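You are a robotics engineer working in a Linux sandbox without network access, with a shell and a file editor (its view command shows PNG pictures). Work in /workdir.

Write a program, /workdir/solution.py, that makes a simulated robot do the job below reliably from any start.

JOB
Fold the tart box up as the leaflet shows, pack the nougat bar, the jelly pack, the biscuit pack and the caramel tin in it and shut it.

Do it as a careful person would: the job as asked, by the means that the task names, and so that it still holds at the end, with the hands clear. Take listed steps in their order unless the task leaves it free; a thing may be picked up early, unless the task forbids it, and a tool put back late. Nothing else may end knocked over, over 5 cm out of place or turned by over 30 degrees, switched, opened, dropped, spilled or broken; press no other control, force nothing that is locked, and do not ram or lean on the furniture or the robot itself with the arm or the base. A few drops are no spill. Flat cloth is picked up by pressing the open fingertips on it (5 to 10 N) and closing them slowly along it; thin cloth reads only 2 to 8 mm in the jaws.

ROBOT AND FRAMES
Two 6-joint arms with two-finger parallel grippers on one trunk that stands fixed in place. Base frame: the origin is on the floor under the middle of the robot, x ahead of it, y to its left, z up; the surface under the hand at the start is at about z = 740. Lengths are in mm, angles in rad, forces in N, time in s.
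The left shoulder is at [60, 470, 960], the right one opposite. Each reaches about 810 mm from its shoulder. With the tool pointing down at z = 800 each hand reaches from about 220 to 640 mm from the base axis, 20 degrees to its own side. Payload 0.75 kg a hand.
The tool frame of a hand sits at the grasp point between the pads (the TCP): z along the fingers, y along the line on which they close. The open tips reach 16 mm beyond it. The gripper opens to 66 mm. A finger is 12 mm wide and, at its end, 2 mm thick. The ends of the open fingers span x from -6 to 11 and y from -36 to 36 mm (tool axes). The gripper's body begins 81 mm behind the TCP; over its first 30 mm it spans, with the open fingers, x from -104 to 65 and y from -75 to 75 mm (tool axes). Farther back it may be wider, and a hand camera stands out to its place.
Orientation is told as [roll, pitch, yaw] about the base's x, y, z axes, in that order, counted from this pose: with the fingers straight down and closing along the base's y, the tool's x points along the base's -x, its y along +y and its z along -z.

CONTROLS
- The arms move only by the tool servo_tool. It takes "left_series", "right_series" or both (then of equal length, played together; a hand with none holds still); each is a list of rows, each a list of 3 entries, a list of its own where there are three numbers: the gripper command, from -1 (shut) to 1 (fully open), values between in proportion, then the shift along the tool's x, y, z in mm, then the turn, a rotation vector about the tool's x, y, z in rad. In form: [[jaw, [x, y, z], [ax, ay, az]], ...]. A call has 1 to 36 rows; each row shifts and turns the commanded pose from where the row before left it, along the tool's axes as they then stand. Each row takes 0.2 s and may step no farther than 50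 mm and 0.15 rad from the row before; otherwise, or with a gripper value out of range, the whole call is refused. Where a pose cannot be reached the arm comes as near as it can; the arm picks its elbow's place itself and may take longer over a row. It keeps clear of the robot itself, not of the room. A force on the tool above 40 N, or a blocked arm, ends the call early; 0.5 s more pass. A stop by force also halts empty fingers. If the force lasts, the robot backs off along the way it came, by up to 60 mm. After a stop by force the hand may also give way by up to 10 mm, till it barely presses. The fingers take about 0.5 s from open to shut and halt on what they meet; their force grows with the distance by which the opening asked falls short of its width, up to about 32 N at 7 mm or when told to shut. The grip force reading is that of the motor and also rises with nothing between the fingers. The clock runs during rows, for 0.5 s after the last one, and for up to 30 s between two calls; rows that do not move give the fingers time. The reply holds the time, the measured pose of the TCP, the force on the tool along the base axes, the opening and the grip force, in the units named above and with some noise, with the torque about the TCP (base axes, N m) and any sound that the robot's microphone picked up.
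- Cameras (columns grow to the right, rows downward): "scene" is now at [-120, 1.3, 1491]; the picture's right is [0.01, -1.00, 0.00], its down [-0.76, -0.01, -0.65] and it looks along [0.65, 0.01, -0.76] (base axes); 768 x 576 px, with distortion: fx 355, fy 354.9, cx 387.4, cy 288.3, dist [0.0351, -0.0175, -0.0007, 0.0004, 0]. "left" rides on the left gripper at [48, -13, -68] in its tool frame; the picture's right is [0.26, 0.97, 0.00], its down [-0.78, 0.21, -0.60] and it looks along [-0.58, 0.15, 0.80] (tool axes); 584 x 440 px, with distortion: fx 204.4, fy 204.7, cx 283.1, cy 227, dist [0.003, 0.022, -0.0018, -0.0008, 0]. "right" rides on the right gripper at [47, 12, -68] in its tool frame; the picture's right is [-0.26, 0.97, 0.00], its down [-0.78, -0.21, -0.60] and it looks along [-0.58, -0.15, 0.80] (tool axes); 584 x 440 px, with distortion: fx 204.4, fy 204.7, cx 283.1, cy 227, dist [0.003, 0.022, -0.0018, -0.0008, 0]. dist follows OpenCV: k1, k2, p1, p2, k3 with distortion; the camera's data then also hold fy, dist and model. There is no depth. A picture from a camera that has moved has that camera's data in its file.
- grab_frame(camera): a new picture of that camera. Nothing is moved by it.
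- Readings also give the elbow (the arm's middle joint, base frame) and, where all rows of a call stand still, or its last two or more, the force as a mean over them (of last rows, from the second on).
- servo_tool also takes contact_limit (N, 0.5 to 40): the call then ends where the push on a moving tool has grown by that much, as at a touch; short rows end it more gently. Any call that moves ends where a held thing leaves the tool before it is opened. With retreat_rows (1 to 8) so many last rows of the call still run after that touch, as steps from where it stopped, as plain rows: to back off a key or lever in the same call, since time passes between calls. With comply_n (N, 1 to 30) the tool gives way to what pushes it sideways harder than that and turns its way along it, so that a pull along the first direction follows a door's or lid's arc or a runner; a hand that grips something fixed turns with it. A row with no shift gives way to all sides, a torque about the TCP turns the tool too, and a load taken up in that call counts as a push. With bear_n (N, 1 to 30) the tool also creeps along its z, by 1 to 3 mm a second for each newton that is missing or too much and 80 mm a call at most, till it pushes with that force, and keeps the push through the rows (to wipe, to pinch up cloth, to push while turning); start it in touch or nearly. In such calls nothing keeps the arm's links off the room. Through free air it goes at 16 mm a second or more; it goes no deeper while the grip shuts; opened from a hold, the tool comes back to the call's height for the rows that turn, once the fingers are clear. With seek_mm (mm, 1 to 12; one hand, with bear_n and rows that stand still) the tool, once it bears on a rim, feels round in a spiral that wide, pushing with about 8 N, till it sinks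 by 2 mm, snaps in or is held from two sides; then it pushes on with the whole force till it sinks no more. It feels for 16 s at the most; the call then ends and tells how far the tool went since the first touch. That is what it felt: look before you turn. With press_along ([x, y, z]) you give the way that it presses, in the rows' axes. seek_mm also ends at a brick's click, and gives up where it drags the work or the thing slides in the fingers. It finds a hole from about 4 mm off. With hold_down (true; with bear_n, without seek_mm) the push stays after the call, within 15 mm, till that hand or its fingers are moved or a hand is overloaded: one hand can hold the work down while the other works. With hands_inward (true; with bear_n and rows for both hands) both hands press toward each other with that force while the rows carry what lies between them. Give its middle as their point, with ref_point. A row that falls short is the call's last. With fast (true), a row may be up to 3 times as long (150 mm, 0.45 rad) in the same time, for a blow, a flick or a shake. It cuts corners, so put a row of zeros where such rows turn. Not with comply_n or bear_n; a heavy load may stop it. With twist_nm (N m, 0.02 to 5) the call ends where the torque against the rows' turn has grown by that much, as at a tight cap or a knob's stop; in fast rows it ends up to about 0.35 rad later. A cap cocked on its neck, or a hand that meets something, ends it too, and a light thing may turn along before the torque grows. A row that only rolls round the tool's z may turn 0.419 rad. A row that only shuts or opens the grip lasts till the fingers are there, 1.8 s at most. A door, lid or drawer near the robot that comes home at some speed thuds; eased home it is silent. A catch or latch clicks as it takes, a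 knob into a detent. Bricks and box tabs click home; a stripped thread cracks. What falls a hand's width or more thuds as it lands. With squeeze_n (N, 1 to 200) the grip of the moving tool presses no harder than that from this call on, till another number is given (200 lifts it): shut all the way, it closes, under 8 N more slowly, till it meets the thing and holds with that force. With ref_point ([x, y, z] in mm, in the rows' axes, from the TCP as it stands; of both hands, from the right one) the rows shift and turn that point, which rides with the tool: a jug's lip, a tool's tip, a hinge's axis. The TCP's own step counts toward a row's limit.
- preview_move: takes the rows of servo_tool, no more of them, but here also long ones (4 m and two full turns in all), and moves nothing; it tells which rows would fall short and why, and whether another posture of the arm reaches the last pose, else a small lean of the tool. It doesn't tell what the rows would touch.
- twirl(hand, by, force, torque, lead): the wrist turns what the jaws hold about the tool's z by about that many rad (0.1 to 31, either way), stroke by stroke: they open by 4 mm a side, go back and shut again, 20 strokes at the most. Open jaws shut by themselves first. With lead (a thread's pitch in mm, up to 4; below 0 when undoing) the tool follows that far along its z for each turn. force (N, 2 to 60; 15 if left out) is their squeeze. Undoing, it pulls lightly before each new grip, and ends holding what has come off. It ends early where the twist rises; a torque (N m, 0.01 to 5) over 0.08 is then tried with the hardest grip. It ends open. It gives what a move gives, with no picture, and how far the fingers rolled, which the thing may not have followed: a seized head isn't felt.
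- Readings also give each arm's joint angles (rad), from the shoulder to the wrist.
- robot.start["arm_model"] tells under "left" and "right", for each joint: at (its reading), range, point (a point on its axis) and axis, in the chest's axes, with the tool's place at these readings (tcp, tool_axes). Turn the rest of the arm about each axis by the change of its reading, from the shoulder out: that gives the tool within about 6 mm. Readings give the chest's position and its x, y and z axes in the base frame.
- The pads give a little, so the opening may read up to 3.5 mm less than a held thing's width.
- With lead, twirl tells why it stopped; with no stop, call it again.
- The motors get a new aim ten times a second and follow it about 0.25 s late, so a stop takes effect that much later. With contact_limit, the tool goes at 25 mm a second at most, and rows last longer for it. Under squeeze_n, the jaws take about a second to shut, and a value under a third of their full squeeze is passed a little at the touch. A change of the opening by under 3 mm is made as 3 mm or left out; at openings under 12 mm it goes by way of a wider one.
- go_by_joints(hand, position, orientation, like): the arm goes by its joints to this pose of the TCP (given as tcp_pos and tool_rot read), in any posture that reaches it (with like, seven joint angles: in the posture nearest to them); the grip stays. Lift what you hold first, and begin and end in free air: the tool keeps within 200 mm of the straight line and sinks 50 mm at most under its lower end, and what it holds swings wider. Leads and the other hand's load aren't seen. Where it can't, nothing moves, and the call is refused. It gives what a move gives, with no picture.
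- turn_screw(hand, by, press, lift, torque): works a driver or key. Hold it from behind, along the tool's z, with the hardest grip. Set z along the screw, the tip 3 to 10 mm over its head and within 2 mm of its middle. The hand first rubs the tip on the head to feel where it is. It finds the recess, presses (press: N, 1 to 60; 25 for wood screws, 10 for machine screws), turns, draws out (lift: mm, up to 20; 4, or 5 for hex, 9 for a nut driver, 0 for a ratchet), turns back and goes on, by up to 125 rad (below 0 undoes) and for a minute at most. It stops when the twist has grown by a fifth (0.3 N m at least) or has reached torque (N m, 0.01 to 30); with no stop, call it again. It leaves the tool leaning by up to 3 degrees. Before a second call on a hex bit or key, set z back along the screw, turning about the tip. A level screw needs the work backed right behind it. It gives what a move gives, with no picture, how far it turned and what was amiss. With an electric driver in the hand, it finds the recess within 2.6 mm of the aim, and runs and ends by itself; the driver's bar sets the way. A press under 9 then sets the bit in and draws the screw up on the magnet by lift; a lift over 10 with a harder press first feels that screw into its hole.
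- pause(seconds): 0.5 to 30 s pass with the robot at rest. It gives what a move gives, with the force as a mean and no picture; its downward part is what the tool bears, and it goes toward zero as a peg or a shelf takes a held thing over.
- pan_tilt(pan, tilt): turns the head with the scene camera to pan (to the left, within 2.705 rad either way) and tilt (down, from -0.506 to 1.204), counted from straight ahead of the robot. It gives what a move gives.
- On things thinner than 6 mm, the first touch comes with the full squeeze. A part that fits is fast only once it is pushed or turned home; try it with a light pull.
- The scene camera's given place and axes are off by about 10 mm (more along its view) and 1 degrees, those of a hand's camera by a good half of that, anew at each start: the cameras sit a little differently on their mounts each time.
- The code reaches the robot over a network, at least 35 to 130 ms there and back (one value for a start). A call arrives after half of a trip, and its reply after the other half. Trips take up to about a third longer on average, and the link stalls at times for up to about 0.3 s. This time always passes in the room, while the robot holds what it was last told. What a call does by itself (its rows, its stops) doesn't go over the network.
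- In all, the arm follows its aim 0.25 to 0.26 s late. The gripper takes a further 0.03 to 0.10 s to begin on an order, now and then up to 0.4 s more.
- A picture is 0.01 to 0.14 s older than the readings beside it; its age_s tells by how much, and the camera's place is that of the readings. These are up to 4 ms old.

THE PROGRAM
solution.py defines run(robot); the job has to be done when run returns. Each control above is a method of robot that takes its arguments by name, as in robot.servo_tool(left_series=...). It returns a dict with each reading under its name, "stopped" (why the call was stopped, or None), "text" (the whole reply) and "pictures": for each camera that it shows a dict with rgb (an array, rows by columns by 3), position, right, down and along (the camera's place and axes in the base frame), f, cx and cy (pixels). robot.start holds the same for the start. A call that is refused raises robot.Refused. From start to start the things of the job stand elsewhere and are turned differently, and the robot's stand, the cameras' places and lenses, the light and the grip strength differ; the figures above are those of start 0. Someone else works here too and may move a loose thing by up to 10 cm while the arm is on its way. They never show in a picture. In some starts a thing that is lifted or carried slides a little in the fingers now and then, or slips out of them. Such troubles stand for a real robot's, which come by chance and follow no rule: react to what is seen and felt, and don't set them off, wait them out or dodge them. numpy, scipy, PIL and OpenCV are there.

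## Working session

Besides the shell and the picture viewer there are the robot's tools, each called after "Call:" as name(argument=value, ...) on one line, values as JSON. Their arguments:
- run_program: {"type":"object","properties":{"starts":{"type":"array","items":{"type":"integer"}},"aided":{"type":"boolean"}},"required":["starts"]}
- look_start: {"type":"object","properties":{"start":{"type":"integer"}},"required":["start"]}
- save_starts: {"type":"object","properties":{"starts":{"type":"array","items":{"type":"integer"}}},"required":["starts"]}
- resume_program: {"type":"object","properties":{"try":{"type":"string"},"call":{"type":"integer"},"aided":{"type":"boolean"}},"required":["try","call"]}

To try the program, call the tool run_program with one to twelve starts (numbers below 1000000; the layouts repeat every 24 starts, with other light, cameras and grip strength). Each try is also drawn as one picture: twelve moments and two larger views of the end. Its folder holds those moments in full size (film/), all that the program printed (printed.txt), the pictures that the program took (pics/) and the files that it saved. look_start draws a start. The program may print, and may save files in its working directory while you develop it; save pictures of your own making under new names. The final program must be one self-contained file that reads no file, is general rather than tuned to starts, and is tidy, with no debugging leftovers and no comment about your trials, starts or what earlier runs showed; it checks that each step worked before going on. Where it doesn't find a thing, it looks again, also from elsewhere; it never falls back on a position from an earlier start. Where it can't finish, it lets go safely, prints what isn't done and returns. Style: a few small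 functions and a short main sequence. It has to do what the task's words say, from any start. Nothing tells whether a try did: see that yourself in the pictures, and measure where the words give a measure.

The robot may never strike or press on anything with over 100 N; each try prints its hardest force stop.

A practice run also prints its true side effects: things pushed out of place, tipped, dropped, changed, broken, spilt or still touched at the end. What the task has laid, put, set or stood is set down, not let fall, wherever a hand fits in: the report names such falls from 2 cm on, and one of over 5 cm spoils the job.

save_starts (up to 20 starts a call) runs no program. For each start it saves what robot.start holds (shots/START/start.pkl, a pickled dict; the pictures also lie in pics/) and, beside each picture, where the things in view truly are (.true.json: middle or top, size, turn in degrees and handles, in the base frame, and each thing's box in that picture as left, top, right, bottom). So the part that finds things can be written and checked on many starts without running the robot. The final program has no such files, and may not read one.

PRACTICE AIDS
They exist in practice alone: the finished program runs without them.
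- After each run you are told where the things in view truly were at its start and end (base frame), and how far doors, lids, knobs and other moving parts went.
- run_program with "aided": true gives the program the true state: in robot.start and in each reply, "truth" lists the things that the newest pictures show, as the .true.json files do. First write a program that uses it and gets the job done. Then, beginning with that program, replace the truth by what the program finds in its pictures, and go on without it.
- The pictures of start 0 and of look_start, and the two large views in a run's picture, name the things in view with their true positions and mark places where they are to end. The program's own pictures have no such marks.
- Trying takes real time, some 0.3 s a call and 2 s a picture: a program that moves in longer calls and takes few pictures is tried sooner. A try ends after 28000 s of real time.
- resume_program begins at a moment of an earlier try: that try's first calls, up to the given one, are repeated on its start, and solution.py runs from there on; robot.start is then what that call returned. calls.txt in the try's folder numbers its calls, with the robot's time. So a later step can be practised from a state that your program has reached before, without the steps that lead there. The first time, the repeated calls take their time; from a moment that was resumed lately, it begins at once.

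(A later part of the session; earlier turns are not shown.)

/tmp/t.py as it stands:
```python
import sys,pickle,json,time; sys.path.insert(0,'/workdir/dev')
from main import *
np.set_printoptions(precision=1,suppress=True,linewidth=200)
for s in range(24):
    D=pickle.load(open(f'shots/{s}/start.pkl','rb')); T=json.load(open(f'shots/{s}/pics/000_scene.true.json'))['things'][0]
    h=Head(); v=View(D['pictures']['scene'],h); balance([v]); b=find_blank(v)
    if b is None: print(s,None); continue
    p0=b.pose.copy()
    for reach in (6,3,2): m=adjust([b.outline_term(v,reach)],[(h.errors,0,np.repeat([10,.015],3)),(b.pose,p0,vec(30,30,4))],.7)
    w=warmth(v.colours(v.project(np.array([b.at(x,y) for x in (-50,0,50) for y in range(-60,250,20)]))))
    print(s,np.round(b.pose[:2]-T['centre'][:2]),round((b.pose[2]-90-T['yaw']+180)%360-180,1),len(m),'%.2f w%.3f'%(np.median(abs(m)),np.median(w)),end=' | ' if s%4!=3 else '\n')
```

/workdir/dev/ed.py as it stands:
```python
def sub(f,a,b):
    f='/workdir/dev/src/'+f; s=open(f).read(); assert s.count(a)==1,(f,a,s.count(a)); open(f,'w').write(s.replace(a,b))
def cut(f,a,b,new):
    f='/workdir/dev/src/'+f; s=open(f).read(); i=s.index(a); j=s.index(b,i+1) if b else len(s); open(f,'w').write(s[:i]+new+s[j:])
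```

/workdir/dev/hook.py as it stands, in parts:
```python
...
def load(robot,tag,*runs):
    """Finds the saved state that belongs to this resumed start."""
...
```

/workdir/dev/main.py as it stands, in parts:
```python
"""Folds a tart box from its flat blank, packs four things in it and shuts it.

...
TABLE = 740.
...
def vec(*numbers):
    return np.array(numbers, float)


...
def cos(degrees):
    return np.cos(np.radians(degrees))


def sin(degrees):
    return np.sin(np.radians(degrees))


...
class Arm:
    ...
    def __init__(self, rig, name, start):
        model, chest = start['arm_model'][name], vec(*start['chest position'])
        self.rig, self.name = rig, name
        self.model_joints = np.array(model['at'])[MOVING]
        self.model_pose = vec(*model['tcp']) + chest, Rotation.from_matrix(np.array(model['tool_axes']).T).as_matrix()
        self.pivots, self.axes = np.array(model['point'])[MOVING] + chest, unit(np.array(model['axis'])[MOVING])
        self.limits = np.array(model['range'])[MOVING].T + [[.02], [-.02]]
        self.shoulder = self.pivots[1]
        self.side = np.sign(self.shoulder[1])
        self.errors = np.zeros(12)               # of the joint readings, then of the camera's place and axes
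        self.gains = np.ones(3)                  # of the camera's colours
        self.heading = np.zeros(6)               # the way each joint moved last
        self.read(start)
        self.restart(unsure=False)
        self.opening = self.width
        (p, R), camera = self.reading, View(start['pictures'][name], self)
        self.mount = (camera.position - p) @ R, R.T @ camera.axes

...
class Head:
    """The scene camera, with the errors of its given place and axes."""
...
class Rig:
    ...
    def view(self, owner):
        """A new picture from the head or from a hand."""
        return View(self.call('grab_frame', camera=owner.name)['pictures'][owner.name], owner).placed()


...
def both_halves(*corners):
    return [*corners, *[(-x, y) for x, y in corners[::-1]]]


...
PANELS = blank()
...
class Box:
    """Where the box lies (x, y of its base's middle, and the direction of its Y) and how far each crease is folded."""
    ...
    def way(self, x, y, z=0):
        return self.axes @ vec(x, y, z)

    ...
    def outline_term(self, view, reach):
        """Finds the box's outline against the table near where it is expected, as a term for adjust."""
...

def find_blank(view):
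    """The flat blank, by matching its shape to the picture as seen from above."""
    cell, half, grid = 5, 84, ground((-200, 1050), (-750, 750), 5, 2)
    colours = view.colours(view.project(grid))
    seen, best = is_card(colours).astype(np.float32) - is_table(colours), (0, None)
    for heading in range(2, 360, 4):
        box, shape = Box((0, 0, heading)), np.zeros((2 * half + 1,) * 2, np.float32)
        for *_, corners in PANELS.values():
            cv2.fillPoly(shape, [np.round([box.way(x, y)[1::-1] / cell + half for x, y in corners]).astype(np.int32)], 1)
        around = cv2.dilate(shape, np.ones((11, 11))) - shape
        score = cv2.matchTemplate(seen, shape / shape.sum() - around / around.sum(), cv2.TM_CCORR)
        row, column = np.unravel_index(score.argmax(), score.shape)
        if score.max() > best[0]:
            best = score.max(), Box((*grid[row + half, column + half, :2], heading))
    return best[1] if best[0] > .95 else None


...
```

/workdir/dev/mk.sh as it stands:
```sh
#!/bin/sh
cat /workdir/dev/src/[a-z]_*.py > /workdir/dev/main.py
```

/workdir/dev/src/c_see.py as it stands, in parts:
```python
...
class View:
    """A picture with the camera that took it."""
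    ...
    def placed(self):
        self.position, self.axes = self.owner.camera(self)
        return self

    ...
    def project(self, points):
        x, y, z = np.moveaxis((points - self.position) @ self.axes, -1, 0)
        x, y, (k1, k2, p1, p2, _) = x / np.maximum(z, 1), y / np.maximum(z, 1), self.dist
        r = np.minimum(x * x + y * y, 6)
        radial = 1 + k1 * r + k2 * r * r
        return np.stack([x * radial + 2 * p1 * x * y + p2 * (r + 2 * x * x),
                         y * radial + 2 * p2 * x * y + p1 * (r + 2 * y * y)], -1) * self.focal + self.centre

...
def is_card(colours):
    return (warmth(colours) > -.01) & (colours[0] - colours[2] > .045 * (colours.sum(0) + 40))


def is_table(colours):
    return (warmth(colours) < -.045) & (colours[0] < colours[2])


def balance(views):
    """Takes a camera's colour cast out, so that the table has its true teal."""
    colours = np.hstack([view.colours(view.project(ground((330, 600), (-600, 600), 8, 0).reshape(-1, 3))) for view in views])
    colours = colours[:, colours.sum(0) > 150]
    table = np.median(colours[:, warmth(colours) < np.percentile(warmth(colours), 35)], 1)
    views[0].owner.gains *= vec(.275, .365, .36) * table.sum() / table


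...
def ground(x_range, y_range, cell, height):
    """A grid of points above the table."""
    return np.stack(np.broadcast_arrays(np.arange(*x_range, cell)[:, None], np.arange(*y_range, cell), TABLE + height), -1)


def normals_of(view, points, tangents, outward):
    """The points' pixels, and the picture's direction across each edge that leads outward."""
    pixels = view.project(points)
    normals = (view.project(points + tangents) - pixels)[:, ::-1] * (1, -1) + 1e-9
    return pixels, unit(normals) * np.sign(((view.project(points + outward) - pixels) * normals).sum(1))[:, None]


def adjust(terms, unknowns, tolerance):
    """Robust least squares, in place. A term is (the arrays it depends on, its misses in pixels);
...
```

View /workdir/view/a.png

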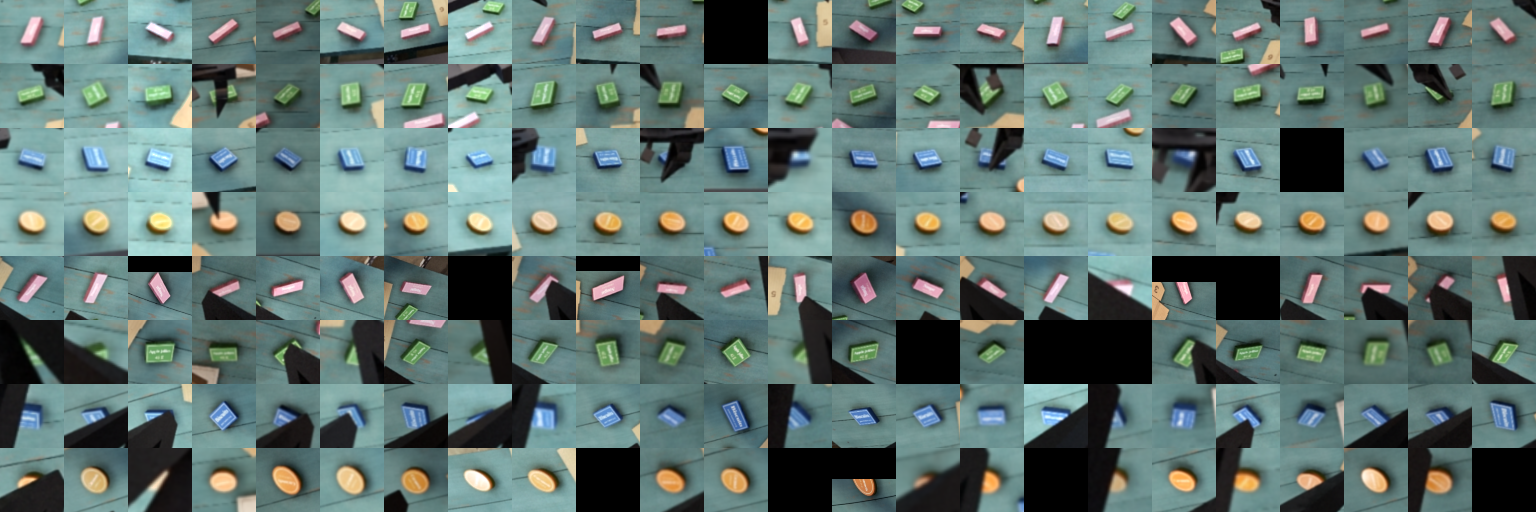

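```bash
cd /workdir/dev; python3 - <<'E'
from ed import *
cut('d_card.py','def find_blank',None,'''def find_blank(view):
    """The flat blank, by matching its shape to the picture as seen from above."""
    grid = ground((-200, 1050), (-750, 750), 5, 2)
    colours = view.colours(view.project(grid))
    score, pose = match_shape(grid, is_card(colours) * 1. - is_table(colours),
                              [corners for *_, corners in PANELS.values()], range(2, 360, 4), 25, 1)
    return Box(pose) if score > .95 else None


''')
sub('c_see.py','def normals_of(','''def match_shape(grid, seen, polygons, headings, rim, sectors):
    """Where a flat shape stands out most from every sector of the rim around it: (score, (x, y, heading of its Y))."""
    cell = grid[1, 0, 0] - grid[0, 0, 0]
    half = int((max(np.hypot(*corner) for corners in polygons for corner in corners) + rim) / cell) + 1
    rows, columns = np.mgrid[-half:half + 1, -half:half + 1]
    sector = (np.arctan2(rows, columns) / np.pi * sectors / 2 + .5) % sectors // 1
    disc = cv2.getStructuringElement(cv2.MORPH_ELLIPSE, (2 * int(rim / cell) + 1,) * 2)
    seen, best = seen.astype(np.float32), (-np.inf, None)
    for heading in headings:
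        shape, turn = np.zeros(rows.shape, np.float32), vec((-cos(heading), sin(heading)), (sin(heading), cos(heading)))
        for corners in polygons:
            cv2.fillPoly(shape, [np.round((corners @ turn / cell + half) * 16).astype(np.int32)], 1, shift=4)
        around = cv2.dilate(shape, disc) - shape
        means = [cv2.matchTemplate(seen, part / part.sum(), cv2.TM_CCORR)
                 for part in [shape] + [around * (sector == k) for k in range(sectors)]]
        score = means[0] - np.max(means[1:], 0) / 2 - np.mean(means[1:], 0) / 2
        row, column = np.unravel_index(score.argmax(), score.shape)
        if score.max() > best[0]:
            best = score.max(), vec(*grid[row + half, column + half, :2], heading)
    return best


def normals_of(''')
E
cat > src/f_things.py <<'E'
# ---------------------------------------------------------------- the things to pack

class Thing:
    """A thing to pack: its footprint, how its colour is told (0 to 1), and its place in the box."""

    def __init__(self, name, length, width, tint, slot):
        self.name, self.length, self.width, self.tint, self.slot = name, length, width, tint, slot
        self.pose = None                         # x, y and the direction of its length
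        corners = [(cos(a) * width / 2, sin(a) * width / 2) for a in range(0, 360, 20)]
        self.corners = vec(*corners if length == width else both_halves((width / 2, -length / 2), (width / 2, length / 2)))

    def at(self, height):
        return vec(*self.pose[:2], TABLE + height)

    def find(self, view, x_range, y_range, cell):
        """Looks for it within these bounds; tells whether it is there."""
        grid = ground(np.add(x_range, (-60, 60)), np.add(y_range, (-60, 60)), cell, 14)
        colours = view.colours(view.project(grid))
        seen = np.clip(self.tint(*colours / (colours.sum(0) + 40)), 0, 1)
        score, pose = match_shape(grid, seen, [self.corners], range(0, 1 if self.length == self.width else 180, 5), 12, 4)
        self.score = score
        if score > .2:
            self.pose = pose
        return score > .2


def things_to_pack():
    return [Thing('jelly pack', 65, 45, lambda r, g, b: (g - np.maximum(r, b) - .015) / .05, (-42, 37)),
            Thing('nougat bar', 85, 28, lambda r, g, b: np.minimum(r - g - .01, b - g + .025) / .025, (14, 26)),
            Thing('biscuit pack', 62, 48, lambda r, g, b: (b - np.maximum(r, g) - .02) / .05, (-41, -37)),
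            Thing('caramel tin', 51, 51, lambda r, g, b: np.minimum(r - b, np.minimum(3 * (g - b), 6 * (r - g))) / .35, (38, -42))]


E
./mk.sh; cd ..; python3 /tmp/t.py | head -2; cat > /tmp/t2.py <<'E'
import sys,pickle,json,time; sys.path.insert(0,'/workdir/dev')
from main import *
np.set_printoptions(precision=0,suppress=True,linewidth=200)
for s in range(24):
    D=pickle.load(open(f'shots/{s}/start.pkl','rb')); h=Head(); v=View(D['pictures']['scene'],h); balance([v]); T={t['name']:t for t in json.load(open(f'shots/{s}/pics/000_scene.true.json'))['things']}
    b=find_blank(v); B=T['tart box']; b=Box((*B['centre'][:2],B['yaw']+90))
    for reach in (16,6,3,2): m=adjust([b.outline_term(v,reach)],[(h.errors,0,np.repeat([10,.015],3))],.7)
    v.placed(); out=[]; t0=time.time()
    for th in things_to_pack():
        ok=th.find(v,(220,800),(-640,640),3); t=T.get(th.name)
        out.append(f'{th.score:.2f} '+(str(np.r_[th.pose[:2]-t['centre'][:2],((th.pose[2]-t['yaw']+90)%180-90)*(th.length!=th.width)].astype(int)) if ok and t else 'none' if not ok else 'FALSE?'))
    print(s,*[o.ljust(20) for o in out],'%.1f'%(time.time()-t0))
E
python3 /tmp/t2.py
```

```text
0 [  8. -20.] -1.1 210 0.15 w0.061 | 1 [1. 5.] 1.0 191 0.28 w0.058 | 2 [24. -6.] -0.0 227 0.15 w0.062 | 3 [-3. 10.] -0.1 241 0.11 w0.078
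4 [22. -4.] 0.4 219 0.11 w0.084 | 5 [ -3. -38.] -1.2 264 0.20 w0.041 | 6 [-4.  8.] 0.2 246 0.15 w0.048 | 7 [ -6. -10.] -1.0 178 0.24 w0.059
0 0.46 [-2 -2 13]      0.72 [-4 -6 -3]      0.65 [-4  2 87]      0.31 [-4  2  0]      0.4
1 0.50 [4 9 6]         0.85 [-4 -2  4]      0.74 [ 0  2 -1]      0.43 [ 0 -1  0]      0.4
2 0.51 [-3  1 24]      0.76 [-6  1 -1]      0.51 [-7  2 81]      0.38 [-5  0  0]      0.4
3 0.43 [  1 -23 -90]   0.55 [-4 -4  6]      0.71 [-2  3  1]      0.31 [-3  3  0]      0.4
4 0.41 [ 10 -11 -89]   0.50 [ 234 -787   58] 0.67 [-4  0 -3]      0.38 [-1  1  0]      0.4
5 0.49 [  3 -32  -6]   0.83 [  2 -32   1]   0.58 [  0 -28  -8]   0.29 [  0 -27   0]   0.4
6 0.50 [  0   1 -10]   0.76 [-3 -2 -7]      0.66 [-6  2  1]      0.50 [-6  2  0]      0.4
7 0.43 [-1  2 69]      0.65 [-6  3  3]      0.54 [-1 -2 14]      0.32 [-3  1  0]      0.4
8 0.44 [-4 -4 -2]      0.80 [-5 -2 -2]      0.56 [-9  5 11]      0.34 [-7  5  0]      0.4
9 0.50 [ 2  7 -2]      0.63 [-8 -2  8]      0.70 [-2  2  0]      0.50 [-2  3  0]      0.4
10 0.35 [-6 -2  1]      0.55 [-6 -2 10]      0.46 [ 9 18 -9]      0.49 [-2  3  0]      0.4
11 0.54 [-4 -4 -1]      0.39 [ 111 -516   46] 0.67 [ -2   4 -10]   0.47 [-5  6  0]      0.4
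12 0.38 [-3  2 -9]      0.86 [-5 -2  1]      0.33 [-11  -7   9]   0.50 [-3  3  0]      0.4
13 0.52 [-2  0 19]      0.76 [-3 -1  1]      0.65 [-3  4  9]      0.63 [-1 -1  0]      0.4
14 0.46 [-6 -5 78]      0.57 [ -3  -4 -15]   0.71 [-5  4  2]      0.53 [-7  4  0]      0.4
15 0.53 [-10 -19 -19]   0.60 [-2 -3  0]      0.54 [-1 22 74]      0.35 [-7  1  0]      0.4
16 0.43 [ -7 -10   4]   0.92 [-1 -4 -1]      0.68 [ -4   3 -85]   0.31 [-8  5  0]      0.4
17 0.47 [ -2  -4 -23]   0.69 [-8 -3  5]      0.67 [-6  4  0]      0.38 [-6  3  0]      0.4
18 0.45 [-3 -1 13]      0.78 [-6 -2 -1]      0.70 [-16  13   4]   0.46 [-1  4  0]      0.4
19 0.45 [-1 -4 36]      0.51 [-4 -5 10]      0.63 [-7  0 -6]      0.37 [-11  -1   0]   0.4
20 0.48 [-2  0 25]      0.74 [-2 -1  3]      0.03 none            0.60 [-6 -1  0]      0.4
21 0.37 [ 3  2 -2]      0.55 [-3 -4  7]      0.61 [-4  4 -2]      0.42 [-1  2  0]      0.4
22 0.45 [-17   5 -23]   0.61 [-3 -2 -2]      0.59 [-5  3  9]      0.35 [-7  1  0]      0.4
23 0.47 [-1 -2 -5]      0.72 [-4 -1 -1]      0.69 [-7  4  0]      0.50 [-6  2  0]      0.4
```

```bash
cd /workdir/dev; python3 - <<'E'
from ed import *
cut('c_see.py','def match_shape','def normals_of(','''def match_shape(grid, seen, polygons, headings, rim, sectors, smear=(0, 0)):
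    """Where a shape stands out most from every sector of the rim around it: (score, (x, y, heading of its Y)).
    The sides of a thick thing widen its shape by the smear either way."""
    cell = grid[1, 0, 0] - grid[0, 0, 0]
    half = int((np.linalg.norm(np.vstack(polygons), axis=1).max() + np.hypot(*smear) + rim) / cell) + 1
    rows, columns = np.mgrid[-half:half + 1, -half:half + 1]
    sector = (np.arctan2(rows, columns) / np.pi * sectors / 2 + .5) % sectors // 1
    disc = cv2.getStructuringElement(cv2.MORPH_ELLIPSE, (2 * int(rim / cell) + 1,) * 2)
    seen, best = seen.astype(np.float32), (-np.inf, None)
    for heading in headings:
        shape, turn = np.zeros(rows.shape, np.float32), vec((sin(heading), -cos(heading)), (cos(heading), sin(heading)))
        for corners in polygons:
            cells = np.vstack([corners @ turn + smear, corners @ turn - smear])[:, ::-1] / cell + half
            cv2.fillConvexPoly(shape, cv2.convexHull(np.round(cells * 16).astype(np.int32)), 1, shift=4)
        around = cv2.dilate(shape, disc) - shape
        means = [cv2.matchTemplate(seen, part / part.sum(), cv2.TM_CCORR)
                 for part in [shape] + [around * (sector == k) for k in range(sectors)]]
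        score = means[0] - np.max(means[1:], 0) / 2 - np.mean(means[1:], 0) / 2
        row, column = np.unravel_index(score.argmax(), score.shape)
        if score.max() > best[0]:
            best = score.max(), vec(*grid[row + half, column + half, :2], heading)
    return best


''')
cut('f_things.py','    def find(','def things_to_pack','''    def find(self, view, middle=(510, 0), extent=(290, 640)):
        """Looks for it within an extent around a middle, then more closely where it seems to be; tells if it is there."""
        for cell, step in ((4, 15), (1.5, 4)):
            grid = ground(*np.transpose([np.subtract(middle, extent) - 70, np.add(middle, extent) + 70]), cell, 9)
            colours, sight = view.colours(view.project(grid)), vec(*middle, TABLE) - view.position
            seen = np.clip(self.tint(*colours / (colours.sum(0) + 40)), 0, 1)
            headings = range(0, 1 if self.length == self.width else 180, step)
            score, pose = match_shape(grid, seen, [self.corners], headings, 12, 4, sight[:2] / sight[2] * 9)
            middle, extent = pose[:2], (10, 10)
        self.score = score
        if score > .2:
            self.pose = pose
        return score > .2


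''')
sub('f_things.py','np.minimum(r - g - .01, b - g + .025) / .025','np.minimum(r - g - .015, b - g + .025) / .04')
E
./mk.sh; cd ..; sed -i 's/th.find(v,(220,800),(-640,640),3)/th.find(v)/; s/for reach in (16,6,3,2): m=adjust(\[b.outline_term(v,reach)\],\[(h.errors,0,np.repeat(\[10,.015\],3))\],.7)/for reach in (22,10,6,3,2): m=adjust([b.outline_term(v,reach)],[(h.errors,0,np.repeat([10,.015],3))],max(.7,reach\/4))/' /tmp/t2.py; python3 /tmp/t2.py
```

```text
0 0.78 [ 1 -1 -5]      0.82 [-1 -2 -3]      0.79 [0 0 0]         0.34 [ 0 -1  0]      0.6
1 0.75 [ 2  5 -2]      0.62 [-2  0  2]      0.83 [ 4 -2  1]      0.39 [ 3 -3  0]      0.6
2 0.80 [2 5 6]         0.55 [-3  2 -2]      0.66 [-1 -2  2]      0.42 [-2 -2  0]      0.6
3 0.45 [  8 -26  83]   0.84 [-2 -1  2]      0.86 [1 0 2]         0.44 [ 6 -2  0]      0.6
4 0.66 [ 1 -1 -1]      0.84 [0 0 2]         0.88 [ 0 -1  1]      0.44 [ 3 -4  0]      0.6
5 0.74 [ 0  1 -2]      0.68 [-1  1  1]      0.72 [-2  2  2]      0.28 [ 1 -1  0]      0.6
6 0.84 [ 3  1 -2]      0.80 [ 0  1 -1]      0.82 [-1 -1  2]      0.54 [ 1 -3  0]      0.6
7 0.69 [ 4  4 -3]      0.62 [ 0  2 -2]      0.80 [ 5 -6  3]      0.31 [-2 -3  0]      0.6
8 0.71 [-1  0  2]      0.69 [-1  0  2]      0.84 [0 1 1]         0.33 [ 0 -1  0]      0.6
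9 0.73 [-2  2 -2]      0.81 [-3  0 -1]      0.87 [3 0 0]         0.57 [ 5 -1  0]      0.6
10 0.69 [ 0  1 -3]      0.86 [-1  0  0]      0.35 [  5  18 -49]   0.58 [ 3 -3  0]      0.6
11 0.77 [-1  0 -1]      0.19 none            0.88 [0 2 0]         0.54 [1 1 0]         0.6
12 0.73 [-1 -1 -1]      0.77 [-2  0 -1]      0.26 [-17 -20 -39]   0.59 [ 4 -2  0]      0.6
13 0.80 [ 1  2 -1]      0.93 [0 1 0]         0.91 [2 0 1]         0.72 [ 4 -2  0]      0.6
14 0.70 [ 2  0 -1]      0.86 [ 2  0 -1]      0.86 [-2  2 -2]      0.58 [-1  0  0]      0.6
15 0.56 [ 2 -9 62]      0.86 [ 1  0 -2]      0.57 [0 0 4]         0.41 [ 0 -2  0]      0.6
16 0.64 [-2 -3  4]      0.59 [ 1 -2  3]      0.89 [0 0 0]         0.30 [0 0 0]         0.6
17 0.81 [ 2  1 -1]      0.53 [-1  0  1]      0.80 [0 0 0]         0.40 [ 1 -1  0]      0.6
18 0.84 [0 3 1]         0.87 [-2  1  1]      0.55 [-10  12   8]   0.55 [ 4 -1  0]      0.6
19 0.72 [4 1 2]         0.77 [ 1 -2  2]      0.85 [-3 -2  0]      0.39 [ 0 -6  0]      0.6
20 0.81 [2 0 1]         0.86 [ 0  0 -1]      0.02 none            0.68 [ 0 -3  0]      0.6
21 0.68 [ 0  0 -4]      0.84 [0 0 1]         0.87 [1 1 0]         0.47 [ 4 -2  0]      0.6
22 0.50 [ -8  12 -10]   0.93 [0 0 1]         0.88 [ 1  0 -1]      0.43 [ 3 -2  0]      0.6
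23 0.80 [ 1  2 -1]      0.81 [0 0 0]         0.82 [ 0 -1  1]      0.65 [ 0 -3  0]      0.5
```

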